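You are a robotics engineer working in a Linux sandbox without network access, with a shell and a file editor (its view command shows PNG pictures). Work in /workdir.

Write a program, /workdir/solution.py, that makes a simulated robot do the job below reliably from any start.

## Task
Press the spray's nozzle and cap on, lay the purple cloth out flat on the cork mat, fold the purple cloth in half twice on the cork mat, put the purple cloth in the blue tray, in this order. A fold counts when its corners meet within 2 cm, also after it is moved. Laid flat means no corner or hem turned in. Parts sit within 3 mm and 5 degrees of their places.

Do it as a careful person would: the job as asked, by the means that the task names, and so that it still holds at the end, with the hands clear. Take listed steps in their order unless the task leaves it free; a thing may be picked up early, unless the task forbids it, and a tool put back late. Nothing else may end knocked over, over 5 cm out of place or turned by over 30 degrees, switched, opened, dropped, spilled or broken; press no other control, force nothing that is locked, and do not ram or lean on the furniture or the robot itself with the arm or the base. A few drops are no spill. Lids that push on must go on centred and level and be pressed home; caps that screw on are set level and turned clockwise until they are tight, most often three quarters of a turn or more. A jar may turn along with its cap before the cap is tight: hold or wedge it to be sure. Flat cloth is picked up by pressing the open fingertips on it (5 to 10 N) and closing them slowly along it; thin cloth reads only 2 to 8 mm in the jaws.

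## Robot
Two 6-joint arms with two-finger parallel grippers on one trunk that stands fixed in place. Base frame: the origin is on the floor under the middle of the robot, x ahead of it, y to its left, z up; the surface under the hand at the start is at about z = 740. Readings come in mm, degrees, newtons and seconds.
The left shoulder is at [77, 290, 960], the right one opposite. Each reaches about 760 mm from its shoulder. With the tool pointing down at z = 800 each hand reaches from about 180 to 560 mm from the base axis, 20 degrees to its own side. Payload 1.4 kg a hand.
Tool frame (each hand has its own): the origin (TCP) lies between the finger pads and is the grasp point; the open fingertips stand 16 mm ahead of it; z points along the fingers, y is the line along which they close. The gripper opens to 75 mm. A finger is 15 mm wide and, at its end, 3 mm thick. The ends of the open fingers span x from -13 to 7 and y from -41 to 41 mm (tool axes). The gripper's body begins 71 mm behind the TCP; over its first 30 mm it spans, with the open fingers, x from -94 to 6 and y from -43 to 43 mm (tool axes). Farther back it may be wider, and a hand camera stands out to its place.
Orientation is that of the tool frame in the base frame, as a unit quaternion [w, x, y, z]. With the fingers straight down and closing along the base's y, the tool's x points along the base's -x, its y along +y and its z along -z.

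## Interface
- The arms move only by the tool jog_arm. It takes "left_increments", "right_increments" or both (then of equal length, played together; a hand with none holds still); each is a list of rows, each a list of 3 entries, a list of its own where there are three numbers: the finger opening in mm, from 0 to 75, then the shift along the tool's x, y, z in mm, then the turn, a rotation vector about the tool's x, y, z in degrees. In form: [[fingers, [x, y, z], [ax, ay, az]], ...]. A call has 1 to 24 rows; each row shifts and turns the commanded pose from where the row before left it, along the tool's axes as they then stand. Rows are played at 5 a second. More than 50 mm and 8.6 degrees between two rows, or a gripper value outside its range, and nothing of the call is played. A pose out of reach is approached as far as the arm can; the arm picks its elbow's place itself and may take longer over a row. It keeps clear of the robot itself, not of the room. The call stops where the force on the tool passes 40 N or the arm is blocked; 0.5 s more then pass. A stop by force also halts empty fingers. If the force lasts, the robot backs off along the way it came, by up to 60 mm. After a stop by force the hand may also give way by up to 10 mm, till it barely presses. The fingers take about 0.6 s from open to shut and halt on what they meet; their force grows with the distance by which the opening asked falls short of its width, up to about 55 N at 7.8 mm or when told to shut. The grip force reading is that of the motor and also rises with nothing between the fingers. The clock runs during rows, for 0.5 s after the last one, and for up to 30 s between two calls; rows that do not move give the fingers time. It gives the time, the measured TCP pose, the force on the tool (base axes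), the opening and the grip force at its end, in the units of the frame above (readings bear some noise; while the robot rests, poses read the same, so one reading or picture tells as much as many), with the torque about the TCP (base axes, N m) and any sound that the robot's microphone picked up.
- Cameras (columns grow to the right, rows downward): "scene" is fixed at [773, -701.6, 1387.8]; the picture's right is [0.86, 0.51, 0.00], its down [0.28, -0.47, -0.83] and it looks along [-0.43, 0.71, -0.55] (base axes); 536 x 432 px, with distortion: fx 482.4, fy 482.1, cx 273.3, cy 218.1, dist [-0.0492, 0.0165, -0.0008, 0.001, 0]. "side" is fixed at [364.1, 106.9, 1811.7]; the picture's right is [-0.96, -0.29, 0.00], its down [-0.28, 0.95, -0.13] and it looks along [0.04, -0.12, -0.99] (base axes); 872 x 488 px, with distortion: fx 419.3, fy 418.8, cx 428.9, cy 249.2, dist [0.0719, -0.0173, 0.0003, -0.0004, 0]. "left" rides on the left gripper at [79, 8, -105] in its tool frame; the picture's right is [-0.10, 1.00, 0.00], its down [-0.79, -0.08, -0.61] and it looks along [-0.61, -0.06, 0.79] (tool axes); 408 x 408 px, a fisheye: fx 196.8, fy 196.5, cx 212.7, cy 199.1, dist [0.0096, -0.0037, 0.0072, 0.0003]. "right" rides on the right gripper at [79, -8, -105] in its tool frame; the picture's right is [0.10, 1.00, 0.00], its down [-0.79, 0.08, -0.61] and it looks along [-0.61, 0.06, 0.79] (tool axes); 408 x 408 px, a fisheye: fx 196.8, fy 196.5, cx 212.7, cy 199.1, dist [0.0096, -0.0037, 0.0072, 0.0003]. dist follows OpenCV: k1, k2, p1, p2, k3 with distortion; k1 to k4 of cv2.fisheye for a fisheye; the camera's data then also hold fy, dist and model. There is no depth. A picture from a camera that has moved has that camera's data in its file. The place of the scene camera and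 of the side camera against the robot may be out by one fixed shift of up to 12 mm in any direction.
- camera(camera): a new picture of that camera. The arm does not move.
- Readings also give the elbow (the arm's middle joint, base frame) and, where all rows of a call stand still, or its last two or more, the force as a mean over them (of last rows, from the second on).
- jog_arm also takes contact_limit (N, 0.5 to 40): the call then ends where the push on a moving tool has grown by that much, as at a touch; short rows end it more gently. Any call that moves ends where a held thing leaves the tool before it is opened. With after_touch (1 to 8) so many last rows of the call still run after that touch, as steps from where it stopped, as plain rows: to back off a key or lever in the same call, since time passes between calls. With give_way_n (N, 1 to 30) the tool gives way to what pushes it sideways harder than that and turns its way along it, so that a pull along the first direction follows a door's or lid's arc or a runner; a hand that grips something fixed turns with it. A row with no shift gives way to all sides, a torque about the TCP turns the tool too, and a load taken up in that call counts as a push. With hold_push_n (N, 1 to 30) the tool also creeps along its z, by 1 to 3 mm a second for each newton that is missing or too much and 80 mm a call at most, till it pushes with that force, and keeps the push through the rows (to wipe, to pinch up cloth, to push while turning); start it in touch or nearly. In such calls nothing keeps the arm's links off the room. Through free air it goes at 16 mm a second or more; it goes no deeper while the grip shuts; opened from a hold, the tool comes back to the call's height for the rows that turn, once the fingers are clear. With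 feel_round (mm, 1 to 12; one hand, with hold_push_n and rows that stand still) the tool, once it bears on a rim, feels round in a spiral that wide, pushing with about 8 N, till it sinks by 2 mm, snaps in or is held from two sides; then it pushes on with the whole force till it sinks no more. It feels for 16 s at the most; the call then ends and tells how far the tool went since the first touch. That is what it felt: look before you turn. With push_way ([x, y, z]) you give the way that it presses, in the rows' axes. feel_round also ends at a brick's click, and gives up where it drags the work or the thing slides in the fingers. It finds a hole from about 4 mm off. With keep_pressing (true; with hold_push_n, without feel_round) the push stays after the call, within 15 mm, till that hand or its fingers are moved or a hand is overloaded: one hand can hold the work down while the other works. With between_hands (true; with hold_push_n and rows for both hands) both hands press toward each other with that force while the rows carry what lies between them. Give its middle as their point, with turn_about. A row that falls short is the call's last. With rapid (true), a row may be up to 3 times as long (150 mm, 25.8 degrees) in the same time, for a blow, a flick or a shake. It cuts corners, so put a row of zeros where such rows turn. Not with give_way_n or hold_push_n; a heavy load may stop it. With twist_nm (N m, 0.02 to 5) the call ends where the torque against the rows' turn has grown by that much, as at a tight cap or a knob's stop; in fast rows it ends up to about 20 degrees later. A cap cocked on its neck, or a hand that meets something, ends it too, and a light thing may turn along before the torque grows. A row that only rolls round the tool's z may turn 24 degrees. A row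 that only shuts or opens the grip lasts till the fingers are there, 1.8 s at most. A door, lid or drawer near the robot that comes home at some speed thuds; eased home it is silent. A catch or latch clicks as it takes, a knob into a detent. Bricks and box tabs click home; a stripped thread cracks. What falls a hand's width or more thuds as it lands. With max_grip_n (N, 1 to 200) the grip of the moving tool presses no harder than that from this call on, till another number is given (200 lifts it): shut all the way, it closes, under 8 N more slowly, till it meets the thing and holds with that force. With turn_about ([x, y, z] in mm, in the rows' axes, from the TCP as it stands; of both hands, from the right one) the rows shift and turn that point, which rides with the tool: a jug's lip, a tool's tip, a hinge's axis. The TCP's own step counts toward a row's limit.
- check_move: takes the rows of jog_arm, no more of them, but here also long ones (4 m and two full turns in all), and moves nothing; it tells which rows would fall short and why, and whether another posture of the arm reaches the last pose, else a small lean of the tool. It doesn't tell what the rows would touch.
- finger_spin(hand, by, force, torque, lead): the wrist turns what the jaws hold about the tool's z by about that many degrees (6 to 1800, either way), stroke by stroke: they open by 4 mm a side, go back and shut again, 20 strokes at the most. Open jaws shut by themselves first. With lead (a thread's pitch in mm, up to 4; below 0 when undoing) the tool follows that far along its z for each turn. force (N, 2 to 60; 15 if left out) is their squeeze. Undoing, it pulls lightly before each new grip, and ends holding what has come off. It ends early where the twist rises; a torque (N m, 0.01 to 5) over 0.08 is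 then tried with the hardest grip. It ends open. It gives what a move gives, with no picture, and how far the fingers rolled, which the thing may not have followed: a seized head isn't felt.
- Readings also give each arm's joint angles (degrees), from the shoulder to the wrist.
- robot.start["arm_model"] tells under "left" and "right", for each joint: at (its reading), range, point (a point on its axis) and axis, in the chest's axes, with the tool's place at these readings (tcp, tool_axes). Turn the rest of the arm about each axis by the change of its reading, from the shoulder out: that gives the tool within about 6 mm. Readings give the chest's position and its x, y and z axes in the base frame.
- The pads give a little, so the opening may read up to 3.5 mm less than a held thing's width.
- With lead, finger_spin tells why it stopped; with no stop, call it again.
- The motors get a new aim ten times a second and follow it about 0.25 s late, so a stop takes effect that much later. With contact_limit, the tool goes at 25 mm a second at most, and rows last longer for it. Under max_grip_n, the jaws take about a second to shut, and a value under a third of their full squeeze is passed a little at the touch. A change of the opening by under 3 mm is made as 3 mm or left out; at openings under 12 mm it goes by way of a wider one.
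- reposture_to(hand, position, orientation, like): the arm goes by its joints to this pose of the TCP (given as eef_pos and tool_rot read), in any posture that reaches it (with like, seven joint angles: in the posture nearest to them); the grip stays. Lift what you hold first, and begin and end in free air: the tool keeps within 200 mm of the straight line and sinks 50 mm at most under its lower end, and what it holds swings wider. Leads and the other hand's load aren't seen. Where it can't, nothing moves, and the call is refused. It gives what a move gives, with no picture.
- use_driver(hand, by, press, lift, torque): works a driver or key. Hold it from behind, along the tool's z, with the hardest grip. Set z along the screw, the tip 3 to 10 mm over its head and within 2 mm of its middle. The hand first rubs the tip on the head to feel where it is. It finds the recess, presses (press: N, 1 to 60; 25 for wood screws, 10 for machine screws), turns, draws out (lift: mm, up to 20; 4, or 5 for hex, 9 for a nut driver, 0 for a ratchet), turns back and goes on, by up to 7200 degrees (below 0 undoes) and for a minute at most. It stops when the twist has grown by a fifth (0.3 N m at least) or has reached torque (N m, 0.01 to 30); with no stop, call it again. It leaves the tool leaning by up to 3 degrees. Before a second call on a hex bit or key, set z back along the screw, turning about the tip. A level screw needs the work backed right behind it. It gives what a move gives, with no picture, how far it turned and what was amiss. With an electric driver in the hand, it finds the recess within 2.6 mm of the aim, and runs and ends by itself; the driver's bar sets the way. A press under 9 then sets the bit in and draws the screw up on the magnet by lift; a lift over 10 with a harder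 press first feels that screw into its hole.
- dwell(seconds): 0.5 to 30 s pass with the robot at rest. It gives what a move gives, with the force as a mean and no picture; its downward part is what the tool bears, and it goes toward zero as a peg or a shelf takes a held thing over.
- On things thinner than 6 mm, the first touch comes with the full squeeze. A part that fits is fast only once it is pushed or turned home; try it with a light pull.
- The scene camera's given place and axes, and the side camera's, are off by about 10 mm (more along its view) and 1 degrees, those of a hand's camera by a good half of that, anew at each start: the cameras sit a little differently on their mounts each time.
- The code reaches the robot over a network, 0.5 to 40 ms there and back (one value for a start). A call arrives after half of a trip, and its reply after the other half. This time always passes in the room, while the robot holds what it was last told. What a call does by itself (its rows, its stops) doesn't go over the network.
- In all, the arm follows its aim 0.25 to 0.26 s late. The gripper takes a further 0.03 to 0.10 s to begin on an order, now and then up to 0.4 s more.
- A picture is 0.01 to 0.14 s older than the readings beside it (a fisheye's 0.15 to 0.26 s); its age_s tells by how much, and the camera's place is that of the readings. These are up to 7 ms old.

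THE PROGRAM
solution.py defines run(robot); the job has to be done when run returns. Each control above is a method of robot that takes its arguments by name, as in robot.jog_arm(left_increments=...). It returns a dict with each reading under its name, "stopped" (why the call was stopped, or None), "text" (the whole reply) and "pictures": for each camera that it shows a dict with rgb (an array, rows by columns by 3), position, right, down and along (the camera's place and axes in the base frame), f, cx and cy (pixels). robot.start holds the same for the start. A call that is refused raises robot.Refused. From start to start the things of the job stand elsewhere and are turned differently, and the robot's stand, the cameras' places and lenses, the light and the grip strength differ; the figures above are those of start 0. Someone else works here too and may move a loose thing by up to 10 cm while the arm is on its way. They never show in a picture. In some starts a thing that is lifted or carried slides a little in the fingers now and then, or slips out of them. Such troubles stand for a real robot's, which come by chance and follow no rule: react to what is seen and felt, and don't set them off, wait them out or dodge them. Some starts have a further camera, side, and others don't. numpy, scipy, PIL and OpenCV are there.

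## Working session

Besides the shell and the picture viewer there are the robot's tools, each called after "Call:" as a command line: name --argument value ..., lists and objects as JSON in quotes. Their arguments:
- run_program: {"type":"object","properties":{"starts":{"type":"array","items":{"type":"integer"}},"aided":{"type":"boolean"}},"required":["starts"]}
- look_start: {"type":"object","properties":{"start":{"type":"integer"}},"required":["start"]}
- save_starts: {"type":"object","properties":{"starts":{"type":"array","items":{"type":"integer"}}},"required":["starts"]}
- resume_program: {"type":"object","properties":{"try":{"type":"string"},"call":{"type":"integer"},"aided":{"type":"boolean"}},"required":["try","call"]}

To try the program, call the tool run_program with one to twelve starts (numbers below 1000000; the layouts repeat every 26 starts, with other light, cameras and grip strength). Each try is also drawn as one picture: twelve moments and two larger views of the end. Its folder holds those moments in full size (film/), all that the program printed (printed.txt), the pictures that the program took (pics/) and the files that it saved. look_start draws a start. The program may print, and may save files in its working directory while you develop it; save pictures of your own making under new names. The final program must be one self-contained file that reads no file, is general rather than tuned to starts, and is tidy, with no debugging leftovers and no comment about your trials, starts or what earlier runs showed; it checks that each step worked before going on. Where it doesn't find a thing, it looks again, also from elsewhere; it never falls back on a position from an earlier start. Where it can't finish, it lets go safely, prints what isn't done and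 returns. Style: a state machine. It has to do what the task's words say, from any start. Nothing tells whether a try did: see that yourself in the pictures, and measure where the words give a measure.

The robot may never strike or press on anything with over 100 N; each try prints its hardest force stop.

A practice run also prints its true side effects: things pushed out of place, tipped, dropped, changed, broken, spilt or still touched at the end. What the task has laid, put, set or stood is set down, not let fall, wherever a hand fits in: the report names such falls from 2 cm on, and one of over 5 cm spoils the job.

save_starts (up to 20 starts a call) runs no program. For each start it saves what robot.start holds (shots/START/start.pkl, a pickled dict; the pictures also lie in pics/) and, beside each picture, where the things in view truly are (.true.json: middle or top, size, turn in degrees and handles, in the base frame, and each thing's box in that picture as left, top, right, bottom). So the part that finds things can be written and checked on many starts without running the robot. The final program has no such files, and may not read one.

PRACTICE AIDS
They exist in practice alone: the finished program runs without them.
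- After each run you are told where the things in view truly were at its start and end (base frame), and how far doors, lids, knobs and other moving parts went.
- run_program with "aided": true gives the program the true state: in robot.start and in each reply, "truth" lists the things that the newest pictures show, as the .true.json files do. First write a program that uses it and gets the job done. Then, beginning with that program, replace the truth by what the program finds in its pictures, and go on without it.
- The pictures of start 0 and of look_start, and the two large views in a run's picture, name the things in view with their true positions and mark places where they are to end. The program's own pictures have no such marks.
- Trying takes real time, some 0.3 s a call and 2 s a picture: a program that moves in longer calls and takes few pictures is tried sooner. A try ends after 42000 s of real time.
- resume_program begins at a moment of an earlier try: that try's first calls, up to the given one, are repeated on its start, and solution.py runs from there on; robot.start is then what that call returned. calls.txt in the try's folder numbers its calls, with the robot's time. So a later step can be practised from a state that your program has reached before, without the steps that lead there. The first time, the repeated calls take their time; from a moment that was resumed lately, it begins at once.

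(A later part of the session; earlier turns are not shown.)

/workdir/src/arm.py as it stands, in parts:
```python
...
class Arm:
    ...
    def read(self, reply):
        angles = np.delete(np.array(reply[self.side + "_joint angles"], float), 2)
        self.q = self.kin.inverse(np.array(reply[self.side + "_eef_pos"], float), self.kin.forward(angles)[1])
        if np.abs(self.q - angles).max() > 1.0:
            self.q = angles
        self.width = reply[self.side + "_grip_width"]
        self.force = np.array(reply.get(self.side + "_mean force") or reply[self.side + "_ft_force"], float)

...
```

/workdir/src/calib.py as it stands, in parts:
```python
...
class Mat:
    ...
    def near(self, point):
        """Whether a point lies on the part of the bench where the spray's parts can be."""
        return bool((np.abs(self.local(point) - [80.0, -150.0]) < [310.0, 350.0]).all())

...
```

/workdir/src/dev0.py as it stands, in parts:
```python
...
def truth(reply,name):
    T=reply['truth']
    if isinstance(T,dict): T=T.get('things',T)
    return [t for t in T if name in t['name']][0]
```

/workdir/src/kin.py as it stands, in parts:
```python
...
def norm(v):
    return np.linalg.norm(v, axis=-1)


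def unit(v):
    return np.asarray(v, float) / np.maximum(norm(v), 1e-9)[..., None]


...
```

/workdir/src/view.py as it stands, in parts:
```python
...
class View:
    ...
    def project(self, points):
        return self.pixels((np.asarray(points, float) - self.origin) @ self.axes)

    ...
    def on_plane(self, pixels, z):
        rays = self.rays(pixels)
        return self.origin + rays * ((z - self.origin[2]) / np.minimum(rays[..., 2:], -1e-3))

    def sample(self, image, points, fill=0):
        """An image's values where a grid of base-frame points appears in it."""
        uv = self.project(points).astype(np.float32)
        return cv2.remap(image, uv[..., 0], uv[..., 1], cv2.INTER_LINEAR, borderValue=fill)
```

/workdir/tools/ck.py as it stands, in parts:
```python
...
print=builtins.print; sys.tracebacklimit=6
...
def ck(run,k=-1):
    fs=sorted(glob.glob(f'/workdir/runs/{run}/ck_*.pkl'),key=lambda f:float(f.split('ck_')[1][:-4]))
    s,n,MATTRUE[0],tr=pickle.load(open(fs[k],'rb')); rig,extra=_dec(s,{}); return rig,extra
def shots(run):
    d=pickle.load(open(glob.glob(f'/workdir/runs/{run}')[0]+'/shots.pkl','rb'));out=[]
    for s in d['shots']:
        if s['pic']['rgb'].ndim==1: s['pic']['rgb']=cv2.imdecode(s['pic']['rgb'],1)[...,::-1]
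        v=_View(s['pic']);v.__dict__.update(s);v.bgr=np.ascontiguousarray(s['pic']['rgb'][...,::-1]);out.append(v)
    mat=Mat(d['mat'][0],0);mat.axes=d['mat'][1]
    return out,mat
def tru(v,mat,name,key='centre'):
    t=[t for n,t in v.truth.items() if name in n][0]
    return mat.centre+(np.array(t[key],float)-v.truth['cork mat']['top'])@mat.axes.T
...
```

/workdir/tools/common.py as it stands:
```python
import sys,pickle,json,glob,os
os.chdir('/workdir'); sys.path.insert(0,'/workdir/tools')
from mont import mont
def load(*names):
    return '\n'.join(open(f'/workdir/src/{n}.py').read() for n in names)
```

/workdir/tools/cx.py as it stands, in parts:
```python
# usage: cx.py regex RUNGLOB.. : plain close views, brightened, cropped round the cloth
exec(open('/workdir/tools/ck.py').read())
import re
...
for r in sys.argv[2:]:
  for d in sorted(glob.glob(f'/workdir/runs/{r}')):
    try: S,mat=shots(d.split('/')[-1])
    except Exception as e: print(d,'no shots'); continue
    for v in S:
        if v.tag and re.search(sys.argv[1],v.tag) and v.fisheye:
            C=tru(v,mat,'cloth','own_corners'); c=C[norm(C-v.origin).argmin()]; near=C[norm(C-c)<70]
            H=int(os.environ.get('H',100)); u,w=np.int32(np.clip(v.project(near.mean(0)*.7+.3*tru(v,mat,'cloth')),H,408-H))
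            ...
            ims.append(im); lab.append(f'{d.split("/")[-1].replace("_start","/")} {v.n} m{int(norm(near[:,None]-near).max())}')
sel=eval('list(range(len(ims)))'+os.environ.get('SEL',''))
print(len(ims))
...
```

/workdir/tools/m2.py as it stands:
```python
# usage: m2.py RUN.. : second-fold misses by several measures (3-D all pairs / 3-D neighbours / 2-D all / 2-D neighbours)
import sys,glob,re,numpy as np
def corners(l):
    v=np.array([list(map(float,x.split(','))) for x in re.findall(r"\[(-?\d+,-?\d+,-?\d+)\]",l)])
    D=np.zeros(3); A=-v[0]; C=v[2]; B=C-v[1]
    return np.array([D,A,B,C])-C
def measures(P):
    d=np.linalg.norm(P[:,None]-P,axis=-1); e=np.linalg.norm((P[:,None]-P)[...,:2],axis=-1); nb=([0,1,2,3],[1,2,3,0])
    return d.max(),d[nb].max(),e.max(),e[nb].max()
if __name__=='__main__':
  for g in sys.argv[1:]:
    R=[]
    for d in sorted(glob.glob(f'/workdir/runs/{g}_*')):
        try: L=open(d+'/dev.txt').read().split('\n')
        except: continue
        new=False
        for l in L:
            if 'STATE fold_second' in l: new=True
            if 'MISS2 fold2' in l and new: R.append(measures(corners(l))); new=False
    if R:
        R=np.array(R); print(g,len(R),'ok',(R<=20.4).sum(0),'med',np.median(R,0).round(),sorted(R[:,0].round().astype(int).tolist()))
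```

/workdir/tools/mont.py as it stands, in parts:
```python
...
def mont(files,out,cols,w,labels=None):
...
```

View /workdir/view/a.png

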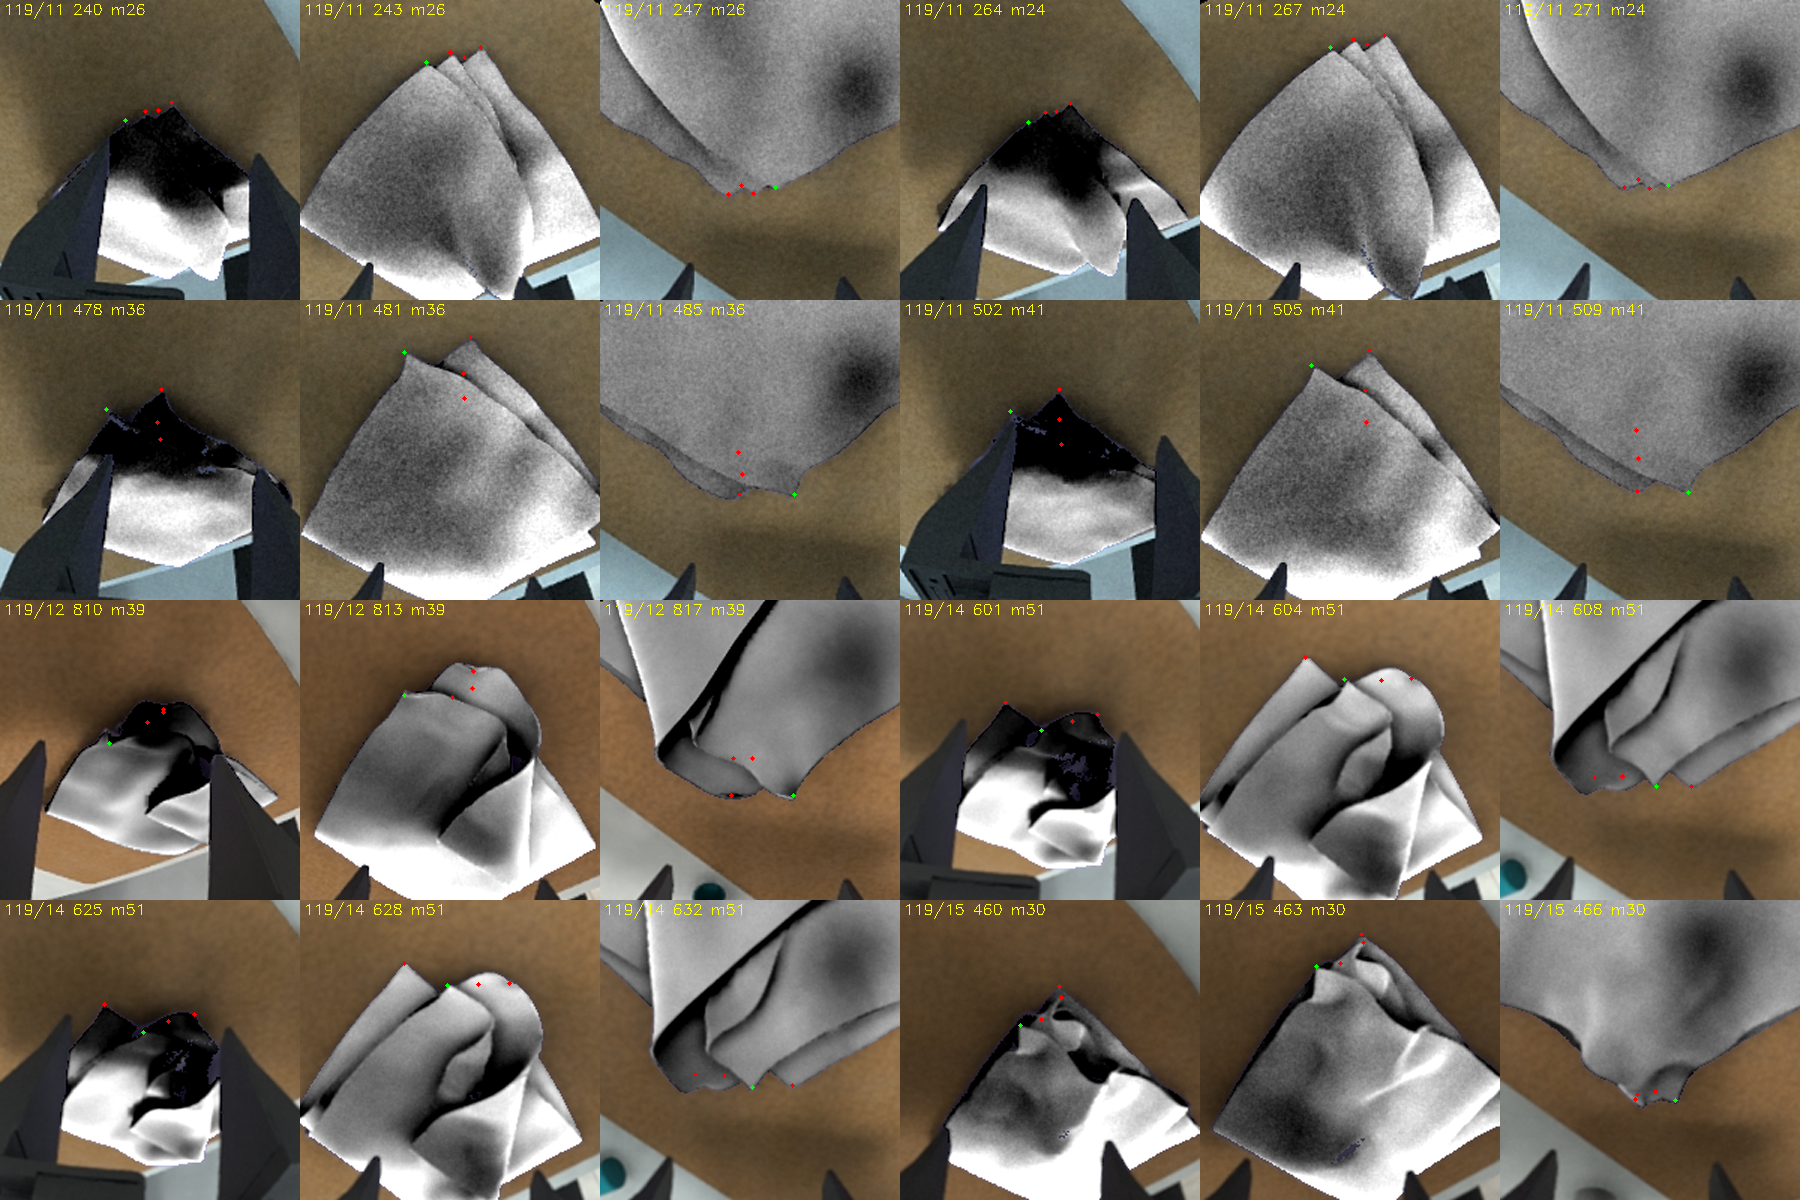

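```bash
cd /workdir; cat > tools/cy.py <<'E'
# usage: cy.py regex RUNGLOB.. : steepest close views, rectified (x up, y left), grey boosted
exec(open('/workdir/tools/ck.py').read())
import re
ims=[];lab=[]
for r in sys.argv[2:]:
  for d in sorted(glob.glob(f'/workdir/runs/{r}')):
    try: S,mat=shots(d.split('/')[-1])
    except Exception as e: print(d,'no shots'); continue
    last=-99
    for v in S:
        if v.tag and re.search(sys.argv[1],v.tag) and v.fisheye:
            C=tru(v,mat,'cloth','own_corners'); c=C[norm(C-v.origin).argmin()]; near=C[norm(C-c)<70]; c=near.mean(0)
            if unit(v.origin-c)[2]<.93: continue
            if v.n-last<int(os.environ.get('SKIP',40)): continue
            last=v.n
            x,y=np.meshgrid(np.arange(40,-170,-.7),np.arange(170,-40,-.7),indexing='ij')
            im=v.sample(v.bgr.astype(np.float32),np.dstack([x+c[0],y+c[1],0*x+752])); pur=(im[...,0]+im[...,2])/2-im[...,1]>12
            g=im.sum(-1); m=np.median(g[pur]); im[pur]=np.clip(128+(g[pur]/m-1)*260,0,255)[:,None]; im=np.uint8(im)
            for p,z in zip(v.on_plane(v.project(near),752),near[:,2]): cv2.circle(im,(int((c[1]+170-p[1])/.7),int((c[0]+40-p[0])/.7)),2,(0,255,0) if z==near[:,2].max() else (0,0,255),-1)
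            ims.append(im); lab.append(f'{d.split("/")[-1].replace("_start","/")} {v.n} m{int(norm(near[:,None]-near).max())} o{[t for n,t in v.truth.items() if "cloth" in n][0]["lies_open"]}')
sel=eval('list(range(len(ims)))'+os.environ.get('SEL',''))
print(len(ims))
mont([ims[i] for i in sel],'view/a.png',int(os.environ.get('COLS',6)),300,[lab[i] for i in sel])
E
tools/py tools/cy.py 'close_fold2' '119_*'
```

```text
/workdir/runs/119_start20 no shots
18
```

View /workdir/view/a.png

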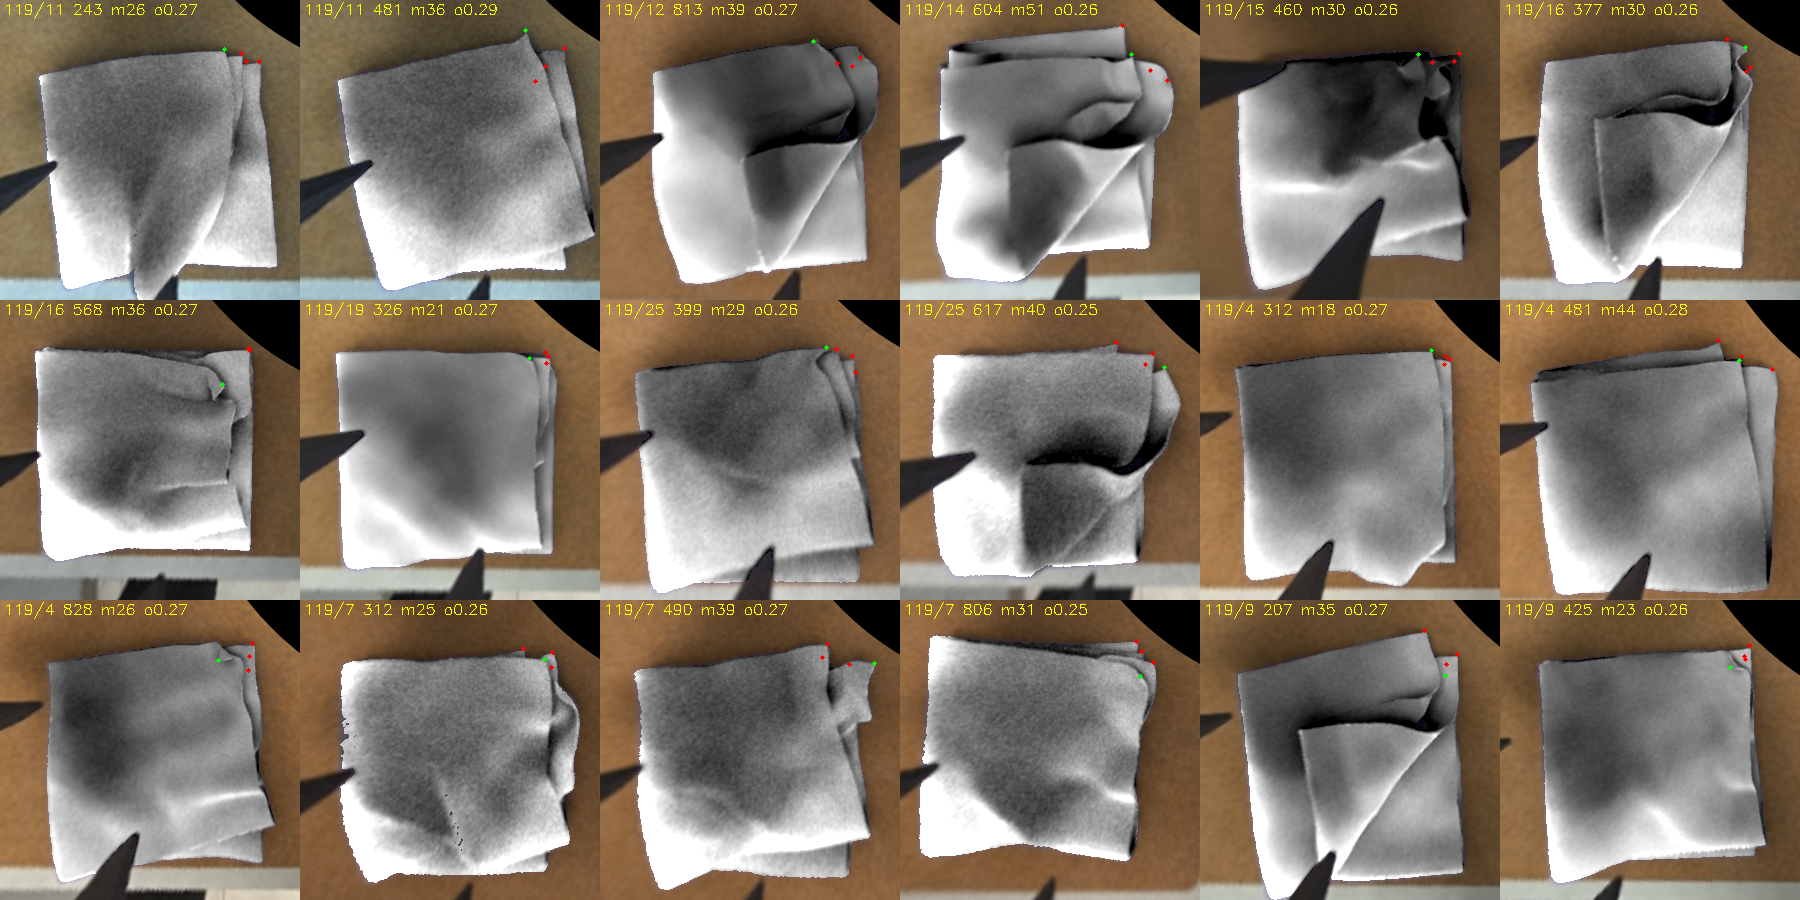

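```bash
cd /workdir; cat src/dev.py | cut -c1-240; cat tools/dev.sh; for d in runs/11[3-9]_* runs/100_*; do grep -H -E "CHECK|MISS1|MISS2" $d/dev.txt | grep -B1 CHECK | grep -A1 MISS | sed 's/runs.//;s/.dev.txt//' | cut -c1-110 | tr '\n' ' ' | sed 's/--/\n/g'; echo; done | grep . | head -50
```

```text
import time,types,pickle,os,io,builtins,traceback
np.set_printoptions(precision=1,suppress=True,linewidth=160)
_log=open('dev.txt','w')
NCALL=[0];CALLS=[]
def log(*a):
    builtins.print(f'[{NCALL[0]}]',*[np.round(x,2) if isinstance(x,float) else x for x in a],file=_log,flush=True)
class Wrap:
    def __init__(s,robot): s.r=robot;s.start=robot.start;s.Refused=robot.Refused;s.truth={};s.note(robot.start);s.pics=[];s.rig=None
    def note(s,r):
        for t in r.get('truth') or []:
            if 'centre' in t or t['name'] not in s.truth: s.truth[t['name']]=t
    def __getattr__(s,n):
        def f(**k):
            r=getattr(s.r,n)(**k);NCALL[0]+=1;s.note(r)
            if n!='camera': CALLS.append((NCALL[0],n,k,{a:b for a,b in r.items() if a not in('pictures','truth','text')}))
            if r.get('stopped'): log('STOP',n,r['stopped'])
            for l in r.get('text','').split('\n'):
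                if l and not l.startswith(('t:','left_','right_','chest','left joints','right joints','stopped in row','stops so far','hardest press')) and n!='camera': log('TEXT',l[:300])
            return r
        return f
SHOTS=[]
_View=View
class View(_View):
    def __init__(s,p):
        super().__init__(p); s.pic=p; s.n=NCALL[0]; s.tag=''
        w=W[0]
        if w is not None:
            s.truth=dict(w.truth)
            if w.rig is not None and w.rig.mat is not None: s.arms={a.side:(a.pose,a.width,a.q,a.model.camera_mount()) for a in w.rig.arms}
        SHOTS.append(s)
        if len(SHOTS)>12: SHOTS[-12]=types.SimpleNamespace(**{k:v for k,v in SHOTS[-12].__dict__.items() if k!='image' and (k!='pic' or SHOTS[-12].tag or globals().get('ALLSHOTS'))})
W=[None]
def dump():
    rig=W[0].rig
    for s in SHOTS:
        if hasattr(s,'pic') and s.pic['rgb'].ndim==3:
            s.pic=dict(s.pic,rgb=cv2.imencode('.png' if s.fisheye and not s.tag.startswith(('corner','survey_look')) else '.jpg',np.ascontiguousarray(s.pic['rgb'][...,::-1]))[1].ravel())
    pickle.dump(({a:b for a,b in W[0].start.items() if a not in('pictures','truth','text')},CALLS),open('calls.pkl','wb'))
    pickle.dump(dict(mat=(rig.mat.centre,rig.mat.axes) if rig and rig.mat else None,shots=[{k:v for k,v in s.__dict__.items() if k in('pic','n','tag','truth','arms','origin','axes','mount')} for s in SHOTS if s.tag or globals().get('ALLSHOT
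def T(name):
    return [t for n,t in W[0].truth.items() if name in n][0]
def world(p):
    m=W[0].rig.mat
    return m.centre+(np.array(p,float)-MATTRUE[0])@m.axes.T
MATTRUE=[None]
class _P(pickle.Pickler):
    def persistent_id(s,o): return 'robot' if o is W[0] else None
    def reducer_override(s,o):
        if isinstance(o,type) and globals().get(o.__name__) is o and o.__name__ in MINE: return _cls,(o.__name__,)
        return NotImplemented
def _cls(n): return globals()[n]
def _enc(o,seen):
    if o is W[0]: return ('@robot',)
    if isinstance(o,type): return ('@cls',o.__name__)
    if type(o).__name__ in MINE:
        if id(o) in seen: return ('@ref',id(o))
        seen.add(id(o)); return ('@obj',type(o).__name__,id(o),_enc({k:v for k,v in o.__dict__.items() if k not in('reply','pic','truth','seen','arms0','recheck')},seen))
    if isinstance(o,dict): return ('@dict',[(_enc(k,seen),_enc(v,seen)) for k,v in o.items()])
    if isinstance(o,list): return [_enc(v,seen) for v in o]
    if isinstance(o,tuple): return ('@tup',[_enc(v,seen) for v in o])
    return o
def _dec(o,seen):
    if isinstance(o,list): return [_dec(v,seen) for v in o]
    if isinstance(o,tuple):
        if o[0]=='@robot': return W[0]
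        if o[0]=='@cls': return globals()[o[1]]
        if o[0]=='@ref': return seen[o[1]]
        if o[0]=='@tup': return tuple(_dec(v,seen) for v in o[1])
        if o[0]=='@dict': return {_dec(k,seen):_dec(v,seen) for k,v in o[1]}
        x=seen[o[2]]=object.__new__(globals()[o[1]]);x.__dict__.update(_dec(o[3],seen));return x
    return o
class _Mine:
    def __contains__(s,n): return isinstance(globals().get(n),type) and getattr(globals()[n],'__module__','')==Rig.__module__ and n!='Wrap'
MINE=_Mine()
def checkpoint(name,extra=None):
    rig=W[0].rig
    rig.left.play([None])
    W[0].truth['@last']={k:v for k,v in LAST.items() if k in('prs','before')}
    pickle.dump((_enc((rig,extra),set()),NCALL[0],MATTRUE[0],W[0].truth),open(f'ck_{rig.reply["t"]:.1f}.pkl','wb'))
    log('CHECKPOINT',name,'t',rig.reply['t'],'call',NCALL[0])
def begin(robot):
    W[0]=w=Wrap(robot)
    if robot.start['t']>0:
        import glob
        fs=sorted(glob.glob(f'/workdir/runs/*/ck_{robot.start["t"]:.1f}.pkl'))
        for f in fs[::-1]:
            st,NCALL[0],MATTRUE[0],tr=pickle.load(open(f,'rb'))
            rig,extra=_dec(st,{})
            if norm(rig.right.kin.forward(rig.right.q)[0]-robot.start['right_eef_pos'])<1.5: break
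        else: raise SystemExit('no checkpoint '+str(fs))
        w.truth={**tr,**w.truth};LAST.update(tr.get('@last',{}));w.rig=rig;[a.resync(False) for a in rig.arms];rig.reply=robot.start
        return rig,extra
    if 'cork mat' in w.truth: MATTRUE[0]=np.array(w.truth['cork mat']['top'])
    return None,None
def run(robot):
    rig,extra=begin(robot)
    try: experiment(W[0],rig,extra)
    except Exception:
        log(traceback.format_exc()); builtins.print('EXC',traceback.format_exc()[-100:])
    finally: dump()
#!/bin/bash
# usage: dev.sh "python settings"   (dev build of the state machine)
cd /workdir; (cat src/kin.py src/view.py src/calib.py src/arm.py src/plan.py src/parts.py src/spray.py src/clothsee.py src/cloth.py src/fold.py src/job.py src/main.py src/dev.py src/exp_base.py src/exp_job.py src/exp_fold3.py src/exp_fold4.py $EXTRA; echo "STOP=();CHECK=()"; echo "$1") > solution.py; python3 -m py_compile solution.py
114_start11:[536]    MISS1 [[3,2],[0,1]] ['[9,-4,-2]', '[12,-11,-14]'] 114_start11:[537] CHECKPOINT take_end t 643.7 call 537 114_start11:[615]    MISS2 fold2 max 57 first ['[1,21,11]', '[-16,-29,-8]'] second ['[3,4,-22]', '[20,54,-3]'] 114_start11:[705] CHECKPOINT fold_first t 869.1 call 705 114_start11:[747]    MISS1 [[1,0],[2,3]] ['[-8,4,-12]', '[10,-15,-10]'] 114_start11:[748] CHECKPOINT take_end t 922.3 call 748 114_start11:[786]    MISS2 fold2 max 20 first ['[-14,5,7]', '[5,-16,-7]'] second ['[12,-2,-17]', '[-7,19,-3]'] 114_start11:[793] CHECKPOINT stow_cloth t 967.9 call 793 
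114_start12:[684]    MISS1 [[3,2],[0,1]] ['[-9,2,-11]', '[4,-12,-12]'] 114_start12:[685] CHECKPOINT take_end t 861.5 call 685 114_start12:[723]    MISS2 fold2 max 29 first ['[-6,15,6]', '[4,-9,-12]'] second ['[19,4,-17]', '[9,28,1]'] 114_start12:[730] CHECKPOINT stow_cloth t 907.7 call 730 
114_start17:[576]    MISS1 [[0,1],[3,2]] ['[-2,7,-8]', '[0,4,-3]'] 114_start17:[643] CHECKPOINT fold_first t 789.6 call 643 114_start17:[685]    MISS1 [[1,0],[2,3]] ['[5,-1,-6]', '[-2,-10,-2]'] 114_start17:[686] CHECKPOINT take_end t 844.2 call 686 114_start17:[724]    MISS2 fold2 max 23 first ['[-14,17,8]', '[-2,-5,0]'] second ['[0,-15,-13]', '[-12,7,-5]'] 114_start17:[731] CHECKPOINT stow_cloth t 890.2 call 731 
114_start19:[431]    MISS1 [[1,2],[0,3]] ['[-8,6,-6]', '[3,-4,-1]'] 114_start19:[432] CHECKPOINT take_end t 523.7 call 432 114_start19:[470]    MISS2 fold2 max 27 first ['[-12,-7,6]', '[-10,-16,2]'] second ['[1,8,-4]', '[-1,17,0]'] 114_start19:[477] CHECKPOINT stow_cloth t 569.7 call 477 114_start19:[507]    MISS2 tray max 44 first ['[-7,8,2]', '[-12,0,3]'] second ['[31,-12,1]', '[36,-4,0]'] 114_start19:[599] CHECKPOINT fold_first t 752.2 call 599 114_start19:[630]    MISS1 [[0,3],[1,2]] ['[11,17,-14]', '[-32,-17,0]'] 114_start19:[705] CHECKPOINT fold_first t 908.3 call 705 114_start19:[736]    MISS1 [[3,0],[2,1]] ['[-10,-2,-15]', '[0,-3,-5]'] 114_start19:[737] CHECKPOINT take_end t 947.3 call 737 
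114_start21:[776]    MISS1 [[0,3],[1,2]] ['[-1,3,-11]', '[-8,-5,0]'] 114_start21:[777] CHECKPOINT take_end t 912.8 call 777 114_start21:[815]    MISS2 fold2 max 26 first ['[-1,25,8]', '[-14,-8,0]'] second ['[3,-18,-8]', '[16,15,0]'] 114_start21:[822] CHECKPOINT stow_cloth t 959.0 call 822 
114_start24:[641]    MISS1 [[2,3],[1,0]] ['[2,-3,-1]', '[-12,-11,5]'] 114_start24:[642] CHECKPOINT take_end t 787.8 call 642 
114_start7:[631]    MISS1 [[0,3],[1,2]] ['[-27,6,-5]', '[-28,-10,2]'] 114_start7:[668] CHECKPOINT fold_first t 834.9 call 668 114_start7:[699]    MISS1 [[3,0],[2,1]] ['[-11,3,-18]', '[-9,0,-9]'] 114_start7:[700] CHECKPOINT take_end t 875.5 call 700 
116_start26:[227]    MISS1 [[3,2],[0,1]] ['[-12,3,6]', '[-2,-12,-11]'] 116_start26:[228] CHECKPOINT take_end t 320.6 call 228 
116_start27:[264]    MISS1 [[1,0],[2,3]] ['[-6,7,-10]', '[0,-11,-15]'] 116_start27:[265] CHECKPOINT take_end t 378.0 call 265 
116_start29:[238]    MISS1 [[0,1],[3,2]] ['[-13,-1,0]', '[-10,-4,0]'] 116_start29:[239] CHECKPOINT take_end t 317.1 call 239 
116_start35:[202]    MISS1 [[3,2],[0,1]] ['[-6,4,-5]', '[1,-7,-11]'] 116_start35:[234] CHECKPOINT fold_first t 329.0 call 234 
116_start37:[207]    MISS1 [[3,0],[2,1]] ['[-6,-1,-1]', '[-2,8,1]'] 116_start37:[208] CHECKPOINT take_end t 290.4 call 208 
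116_start38:[199]    MISS1 [[0,1],[3,2]] ['[-36,31,-2]', '[-18,6,-11]'] 116_start38:[265] CHECKPOINT fold_first t 379.1 call 265 116_start38:[317]    MISS1 [[1,0],[2,3]] ['[-17,7,-6]', '[-8,2,-17]'] 116_start38:[318] CHECKPOINT take_end t 440.3 call 318 
116_start43:[257]    MISS1 [[0,1],[3,2]] ['[-3,6,0]', '[-7,-3,-2]'] 116_start43:[258] CHECKPOINT take_end t 353.2 call 258 
116_start45:[225]    MISS1 [[0,1],[3,2]] ['[-14,5,0]', '[-10,-1,-18]'] 116_start45:[226] CHECKPOINT take_end t 291.3 call 226 116_start45:[271]    MISS2 fold2 max 42 first ['[-23,21,13]', '[-31,-7,0]'] second ['[-10,6,-14]', '[-2,34,-1] 116_start45:[356] CHECKPOINT fold_first t 480.8 call 356 
117_start14:[479]    MISS2 fold2 max 30 first ['[-23,7,7]', '[-25,-4,-4]'] second ['[-3,7,-8]', '[-2,18,3]'] 117_start14:[480] CHECKPOINT stow_cloth t 595.3 call 480 
 117_start14:[723]    MISS2 fold2 max 27 first ['[-12,21,12]', '[3,-6,-6]'] second ['[9,-13,-23]', '[-5,14,-5]' 117_start14:[724] CHECKPOINT stow_cloth t 939.1 call 724 
117_start18:[653]    MISS2 fold2 max 23 first ['[-11,-12,-2]', '[-4,-3,0]'] second ['[-3,3,-14]', '[-10,-6,-16 117_start18:[654] CHECKPOINT stow_cloth t 850.3 call 654 
117_start23:[813]    MISS2 fold2 max 18 first ['[4,-3,5]', '[-4,3,-2]'] second ['[-4,-3,-18]', '[4,-9,-11]'] 117_start23:[814] CHECKPOINT stow_cloth t 1097.7 call 814 
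117_start25:[880]    MISS2 fold2 max 23 first ['[-15,-4,0]', '[13,-2,-9]'] second ['[18,6,-13]', '[-10,4,-4]'] 117_start25:[881] CHECKPOINT stow_cloth t 1164.1 call 881 
117_start8:[652]    MISS2 fold2 max 19 first ['[-17,5,9]', '[-8,0,0]'] second ['[1,-6,-10]', '[-8,-1,-1]'] 117_start8:[653] CHECKPOINT stow_cloth t 886.0 call 653 
100_start0:[190]    MISS1 [[0,3],[1,2]] ['[-6,12,-9]', '[-8,0,0]'] 100_start0:[191] CHECKPOINT take_end t 274.0 call 191 100_start0:[229]    MISS2 fold2 max 14 first ['[-3,12,7]', '[-11,0,0]'] second ['[-7,-3,-7]', '[1,9,0]'] 100_start0:[230] CHECKPOINT stow_cloth t 315.6 call 230 
100_start1:[405]    MISS1 [[2,1],[3,0]] ['[8,9,-7]', '[-1,-4,-17]'] 100_start1:[406] CHECKPOINT take_end t 606.3 call 406 
100_start13:[247]    MISS1 [[1,0],[2,3]] ['[-7,4,-12]', '[-13,0,-9]'] 100_start13:[248] CHECKPOINT take_end t 370.9 call 248 100_start13:[306]    MISS2 fold2 max 38 first ['[-6,23,3]', '[-20,-6,-6]'] second ['[-8,8,-16]', '[6,38,-7]'] 100_start13:[428] CHECKPOINT fold_first t 641.8 call 428 
100_start16:[506]    MISS1 [[1,0],[2,3]] ['[-12,19,0]', '[-4,-9,-7]'] 100_start16:[507] CHECKPOINT take_end t 729.5 call 507 
100_start18:[373]    MISS1 [[3,2],[0,1]] ['[1,2,-10]', '[9,-12,-12]'] 100_start18:[374] CHECKPOINT take_end t 557.2 call 374 
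100_start20:[293]    MISS1 [[1,2],[0,3]] ['[-35,8,-3]', '[-13,-3,5]'] 100_start20:[394] CHECKPOINT fold_first t 590.1 call 394 
100_start23:[234]    MISS1 [[1,0],[2,3]] ['[-10,10,-16]', '[-11,-2,-11]'] 100_start23:[235] CHECKPOINT take_end t 347.2 call 235 100_start23:[323]    MISS1 [[1,0],[2,3]] ['[1,23,-5]', '[-26,-20,-6]'] 100_start23:[461] CHECKPOINT fold_first t 669.0 call 461 100_start23:[492]    MISS1 [[2,3],[1,0]] ['[0,2,-2]', '[-5,-2,2]'] 100_start23:[493] CHECKPOINT take_end t 708.4 call 493 
100_start3:[248]    MISS1 [[3,0],[2,1]] ['[-11,5,-8]', '[-3,-5,-5]'] 100_start3:[249] CHECKPOINT take_end t 334.8 call 249 100_start3:[287]    MISS2 fold2 max 19 first ['[-10,6,10]', '[-3,-2,0]'] second ['[3,-12,-15]', '[-4,-4,-5]'] 100_start3:[288] CHECKPOINT stow_cloth t 373.1 call 288 100_start3:[319]    MISS2 tray max 25 first ['[-4,15,10]', '[-3,0,-1]'] second ['[-7,-18,-16]', '[-8,-3,-5]'] 100_start3:[497] CHECKPOINT fold_first t 709.0 call 497 
100_start6:[301]    MISS1 [[0,1],[3,2]] ['[-12,0,0]', '[-11,-7,-14]'] 100_start6:[302] CHECKPOINT take_end t 412.8 call 302 100_start6:[400]    MISS2 fold2 max 43 first ['[-8,8,-10]', '[-40,-16,-6]'] second ['[-9,-1,-4]', '[23,23,-8]' 100_start6:[498] CHECKPOINT fold_first t 669.7 call 498 
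100_start9:[294]    MISS1 [[2,3],[1,0]] ['[8,13,-2]', '[-6,-4,1]'] 100_start9:[295] CHECKPOINT take_end t 431.6 call 295 100_start9:[333]    MISS2 fold2 max 22 first ['[3,4,6]', '[-5,-1,0]'] second ['[-19,-12,-3]', '[-11,-7,3]'] 100_start9:[334] CHECKPOINT stow_cloth t 471.5 call 334 
```

```bash
cd /workdir
cat src/clothsee.py
```

```text
# ---------------------------------------------------------------- seeing the cloth

SIDE = 297.0


def purple(image):
    """How purple each pixel is, from 0 to 1."""
    red, green, blue = np.moveaxis(image / (image.sum(-1, keepdims=True) + 0.08), -1, 0)
    return np.clip(np.minimum((red + blue) / 2.0 - green, 3.0 * (np.minimum(red, blue) - green)) / 0.075, 0.0, 1.0)


def bare(image):
    """How surely each pixel shows the bench, the mat or the tray, from 0 to 1."""
    return (1.0 - purple(image)) * ((image.max(-1) > 0.55) | (image[..., 0] > 1.5 * image[..., 2] + 0.05))


class TopMap:
    """A plan of the bench at 1 mm a cell; rows run along x and columns along y."""

    def __init__(self, low, high):
        self.low = np.asarray(low, float)[:2]
        x, y = np.meshgrid(np.arange(low[0], high[0]), np.arange(low[1], high[1]), indexing="ij")
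        self.xy = np.stack([x, y], -1)

    def of(self, view, image, z):
        return view.sample(image, np.dstack([self.xy, np.full(self.xy.shape[:2], z)]))


def cloth_map(views, plan, z=MAT_Z + 2.0):
    """Cells that some view shows purple and none shows as bare bench, mat or tray."""
    cloth, ground = (np.max([plan.of(view, kind(view.image), z) for view in views], axis=0) for kind in (purple, bare))
    return (cloth > 0.5) & (ground < 0.5)


class Outline:
    """The cloth's outline on the bench, as points 1 mm apart, with its convex corners."""

    def __init__(self, mask, plan, views):
        self.mask, self.plan, self.views = mask, plan, views
        contour = max(cv2.findContours(mask.astype(np.uint8), cv2.RETR_EXTERNAL, cv2.CHAIN_APPROX_NONE)[0], key=len)
        points = ndimage.gaussian_filter1d(contour[:, 0, ::-1] + plan.low, 1.5, axis=0, mode="wrap")
        points = np.vstack([points, points[:1]])
        length = np.concatenate([[0.0], np.cumsum(norm(np.diff(points, axis=0)))])
        steps = np.arange(0.0, length[-1], 1.0)
        self.points = np.column_stack([np.interp(steps, length, column) for column in points.T] + [0 * steps + MAT_Z])
        self.area = cv2.contourArea(contour) / SIDE ** 2
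        self.centre = at_height(plan.xy[mask].mean(0), MAT_Z)
        if self.turning(20).sum() < 0:
            self.points = self.points[::-1]
        turning = self.turning(22)
        peaks = (turning == ndimage.maximum_filter1d(turning, 41, mode="wrap")) & (turning > 28.0)
        self.corners = [Corner(self, index) for index in np.flatnonzero(peaks)]

    def turning(self, reach):
        ahead = np.roll(self.points, -reach, 0) - self.points
        return wrap(heading(ahead) - heading(np.roll(ahead, reach, 0)))

    def stretch(self, first, last):
        return self.points[np.arange(first, last) % len(self.points)]


class Corner:
    """A convex corner of the outline: its point, its inner angle and the direction into the cloth."""

    def __init__(self, outline, index):
        self.index = index
        self.point = outline.points[index]
        back, ahead = outline.stretch(index - 40, index - 8)[::-1], outline.stretch(index + 8, index + 40)
        self.sides = [unit(side[16:].mean(0) - side[:16].mean(0)) for side in (back, ahead)]
        self.angle = np.degrees(np.arccos(np.clip(self.sides[0] @ self.sides[1], -1.0, 1.0)))
        self.inward = unit(unit(back.mean(0) - self.point) + unit(ahead.mean(0) - self.point))


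class Quad:
    """Four straight lines fitted to an outline. The corners run anticlockwise."""

    def __init__(self, outline):
        points = outline.points
        box = np.pad(cv2.boxPoints(cv2.minAreaRect(points[:, :2].astype(np.float32))), [(0, 0), (0, 1)], constant_values=MAT_Z)
        corners = box[np.argsort(heading(box - box.mean(0)))].astype(float)
        for _ in range(4):
            ways = np.roll(corners, -1, 0) - corners
            share = ((points[:, None] - corners) * ways).sum(-1) / norm(ways) ** 2
            off = np.cross(points[:, None] - corners, unit(ways))[..., 2]
            lines = []
            for k in range(4):
                near = (np.abs(off).argmin(1) == k) & (np.abs(share[:, k] - 0.5) < 0.42)
                slope, shift = np.polyfit(share[near, k], off[near, k], 1) if near.sum() > 20 else (0.0, 0.0)
                out = np.cross(unit(ways[k]), UP)
                lines.append((corners[k] + shift * out, ways[k] + slope * out))
            corners = np.array([p + u * np.cross(q - p, v)[2] / np.cross(u, v)[2] for (p, u), (q, v) in zip(lines[-1:] + lines, lines)])
        self.corners, self.centre = corners, corners.mean(0)
        self.ways = np.roll(corners, -1, 0) - corners
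        self.sides = norm(self.ways)
        self.gaps = norm(points[:, None] - corners).min(0)
        self.wobble = np.abs(off).min(1).max()


class Tray:
    """The blue tray: a square with a low rim."""

    HALF, FLOOR, RIM = 108.0, 744.0, 770.0

    def __init__(self, centre, yaw):
        self.centre, self.axes = at_height(centre, self.FLOOR), rot(2, yaw)

    @classmethod
    def find(cls, views, mat):
        """The tray, if the views together show all of it."""
        plan = TopMap(mat.centre - [250.0, 100.0, 0.0], mat.centre + [480.0, 620.0, 0.0])
        mask = np.zeros(plan.xy.shape[:2], bool)
        for view in views:
            red, green, blue = np.moveaxis(view.image / (view.image.sum(-1, keepdims=True) + 0.1), -1, 0)
            shown = ((green - red > 0.05) & (blue - green > 0.06)).astype(np.float32)
            mask |= (plan.of(view, shown, cls.FLOOR) > 0.5) & (plan.of(view, shown, cls.RIM) > 0.5)
        patches = blobs(mask, 5000)
        if not patches:
            return None
        centre, sides, yaw = cv2.minAreaRect(plan.xy[patches[0]].astype(np.float32))
        log('   tray', np.array(centre) - mat.centre[:2], np.array(sides), yaw)
        return cls(centre, (yaw + 45.0) % 90.0 - 45.0) if np.abs(np.array(sides) - 2.0 * cls.HALF).max() < 22.0 else None

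    def local(self, points):
        return ((points - self.centre) @ self.axes)[..., :2]

    def beside(self, points):
        """How far points lie from the rim, seen from above."""
        return np.abs(np.abs(self.local(points)).max(-1) - self.HALF)
```

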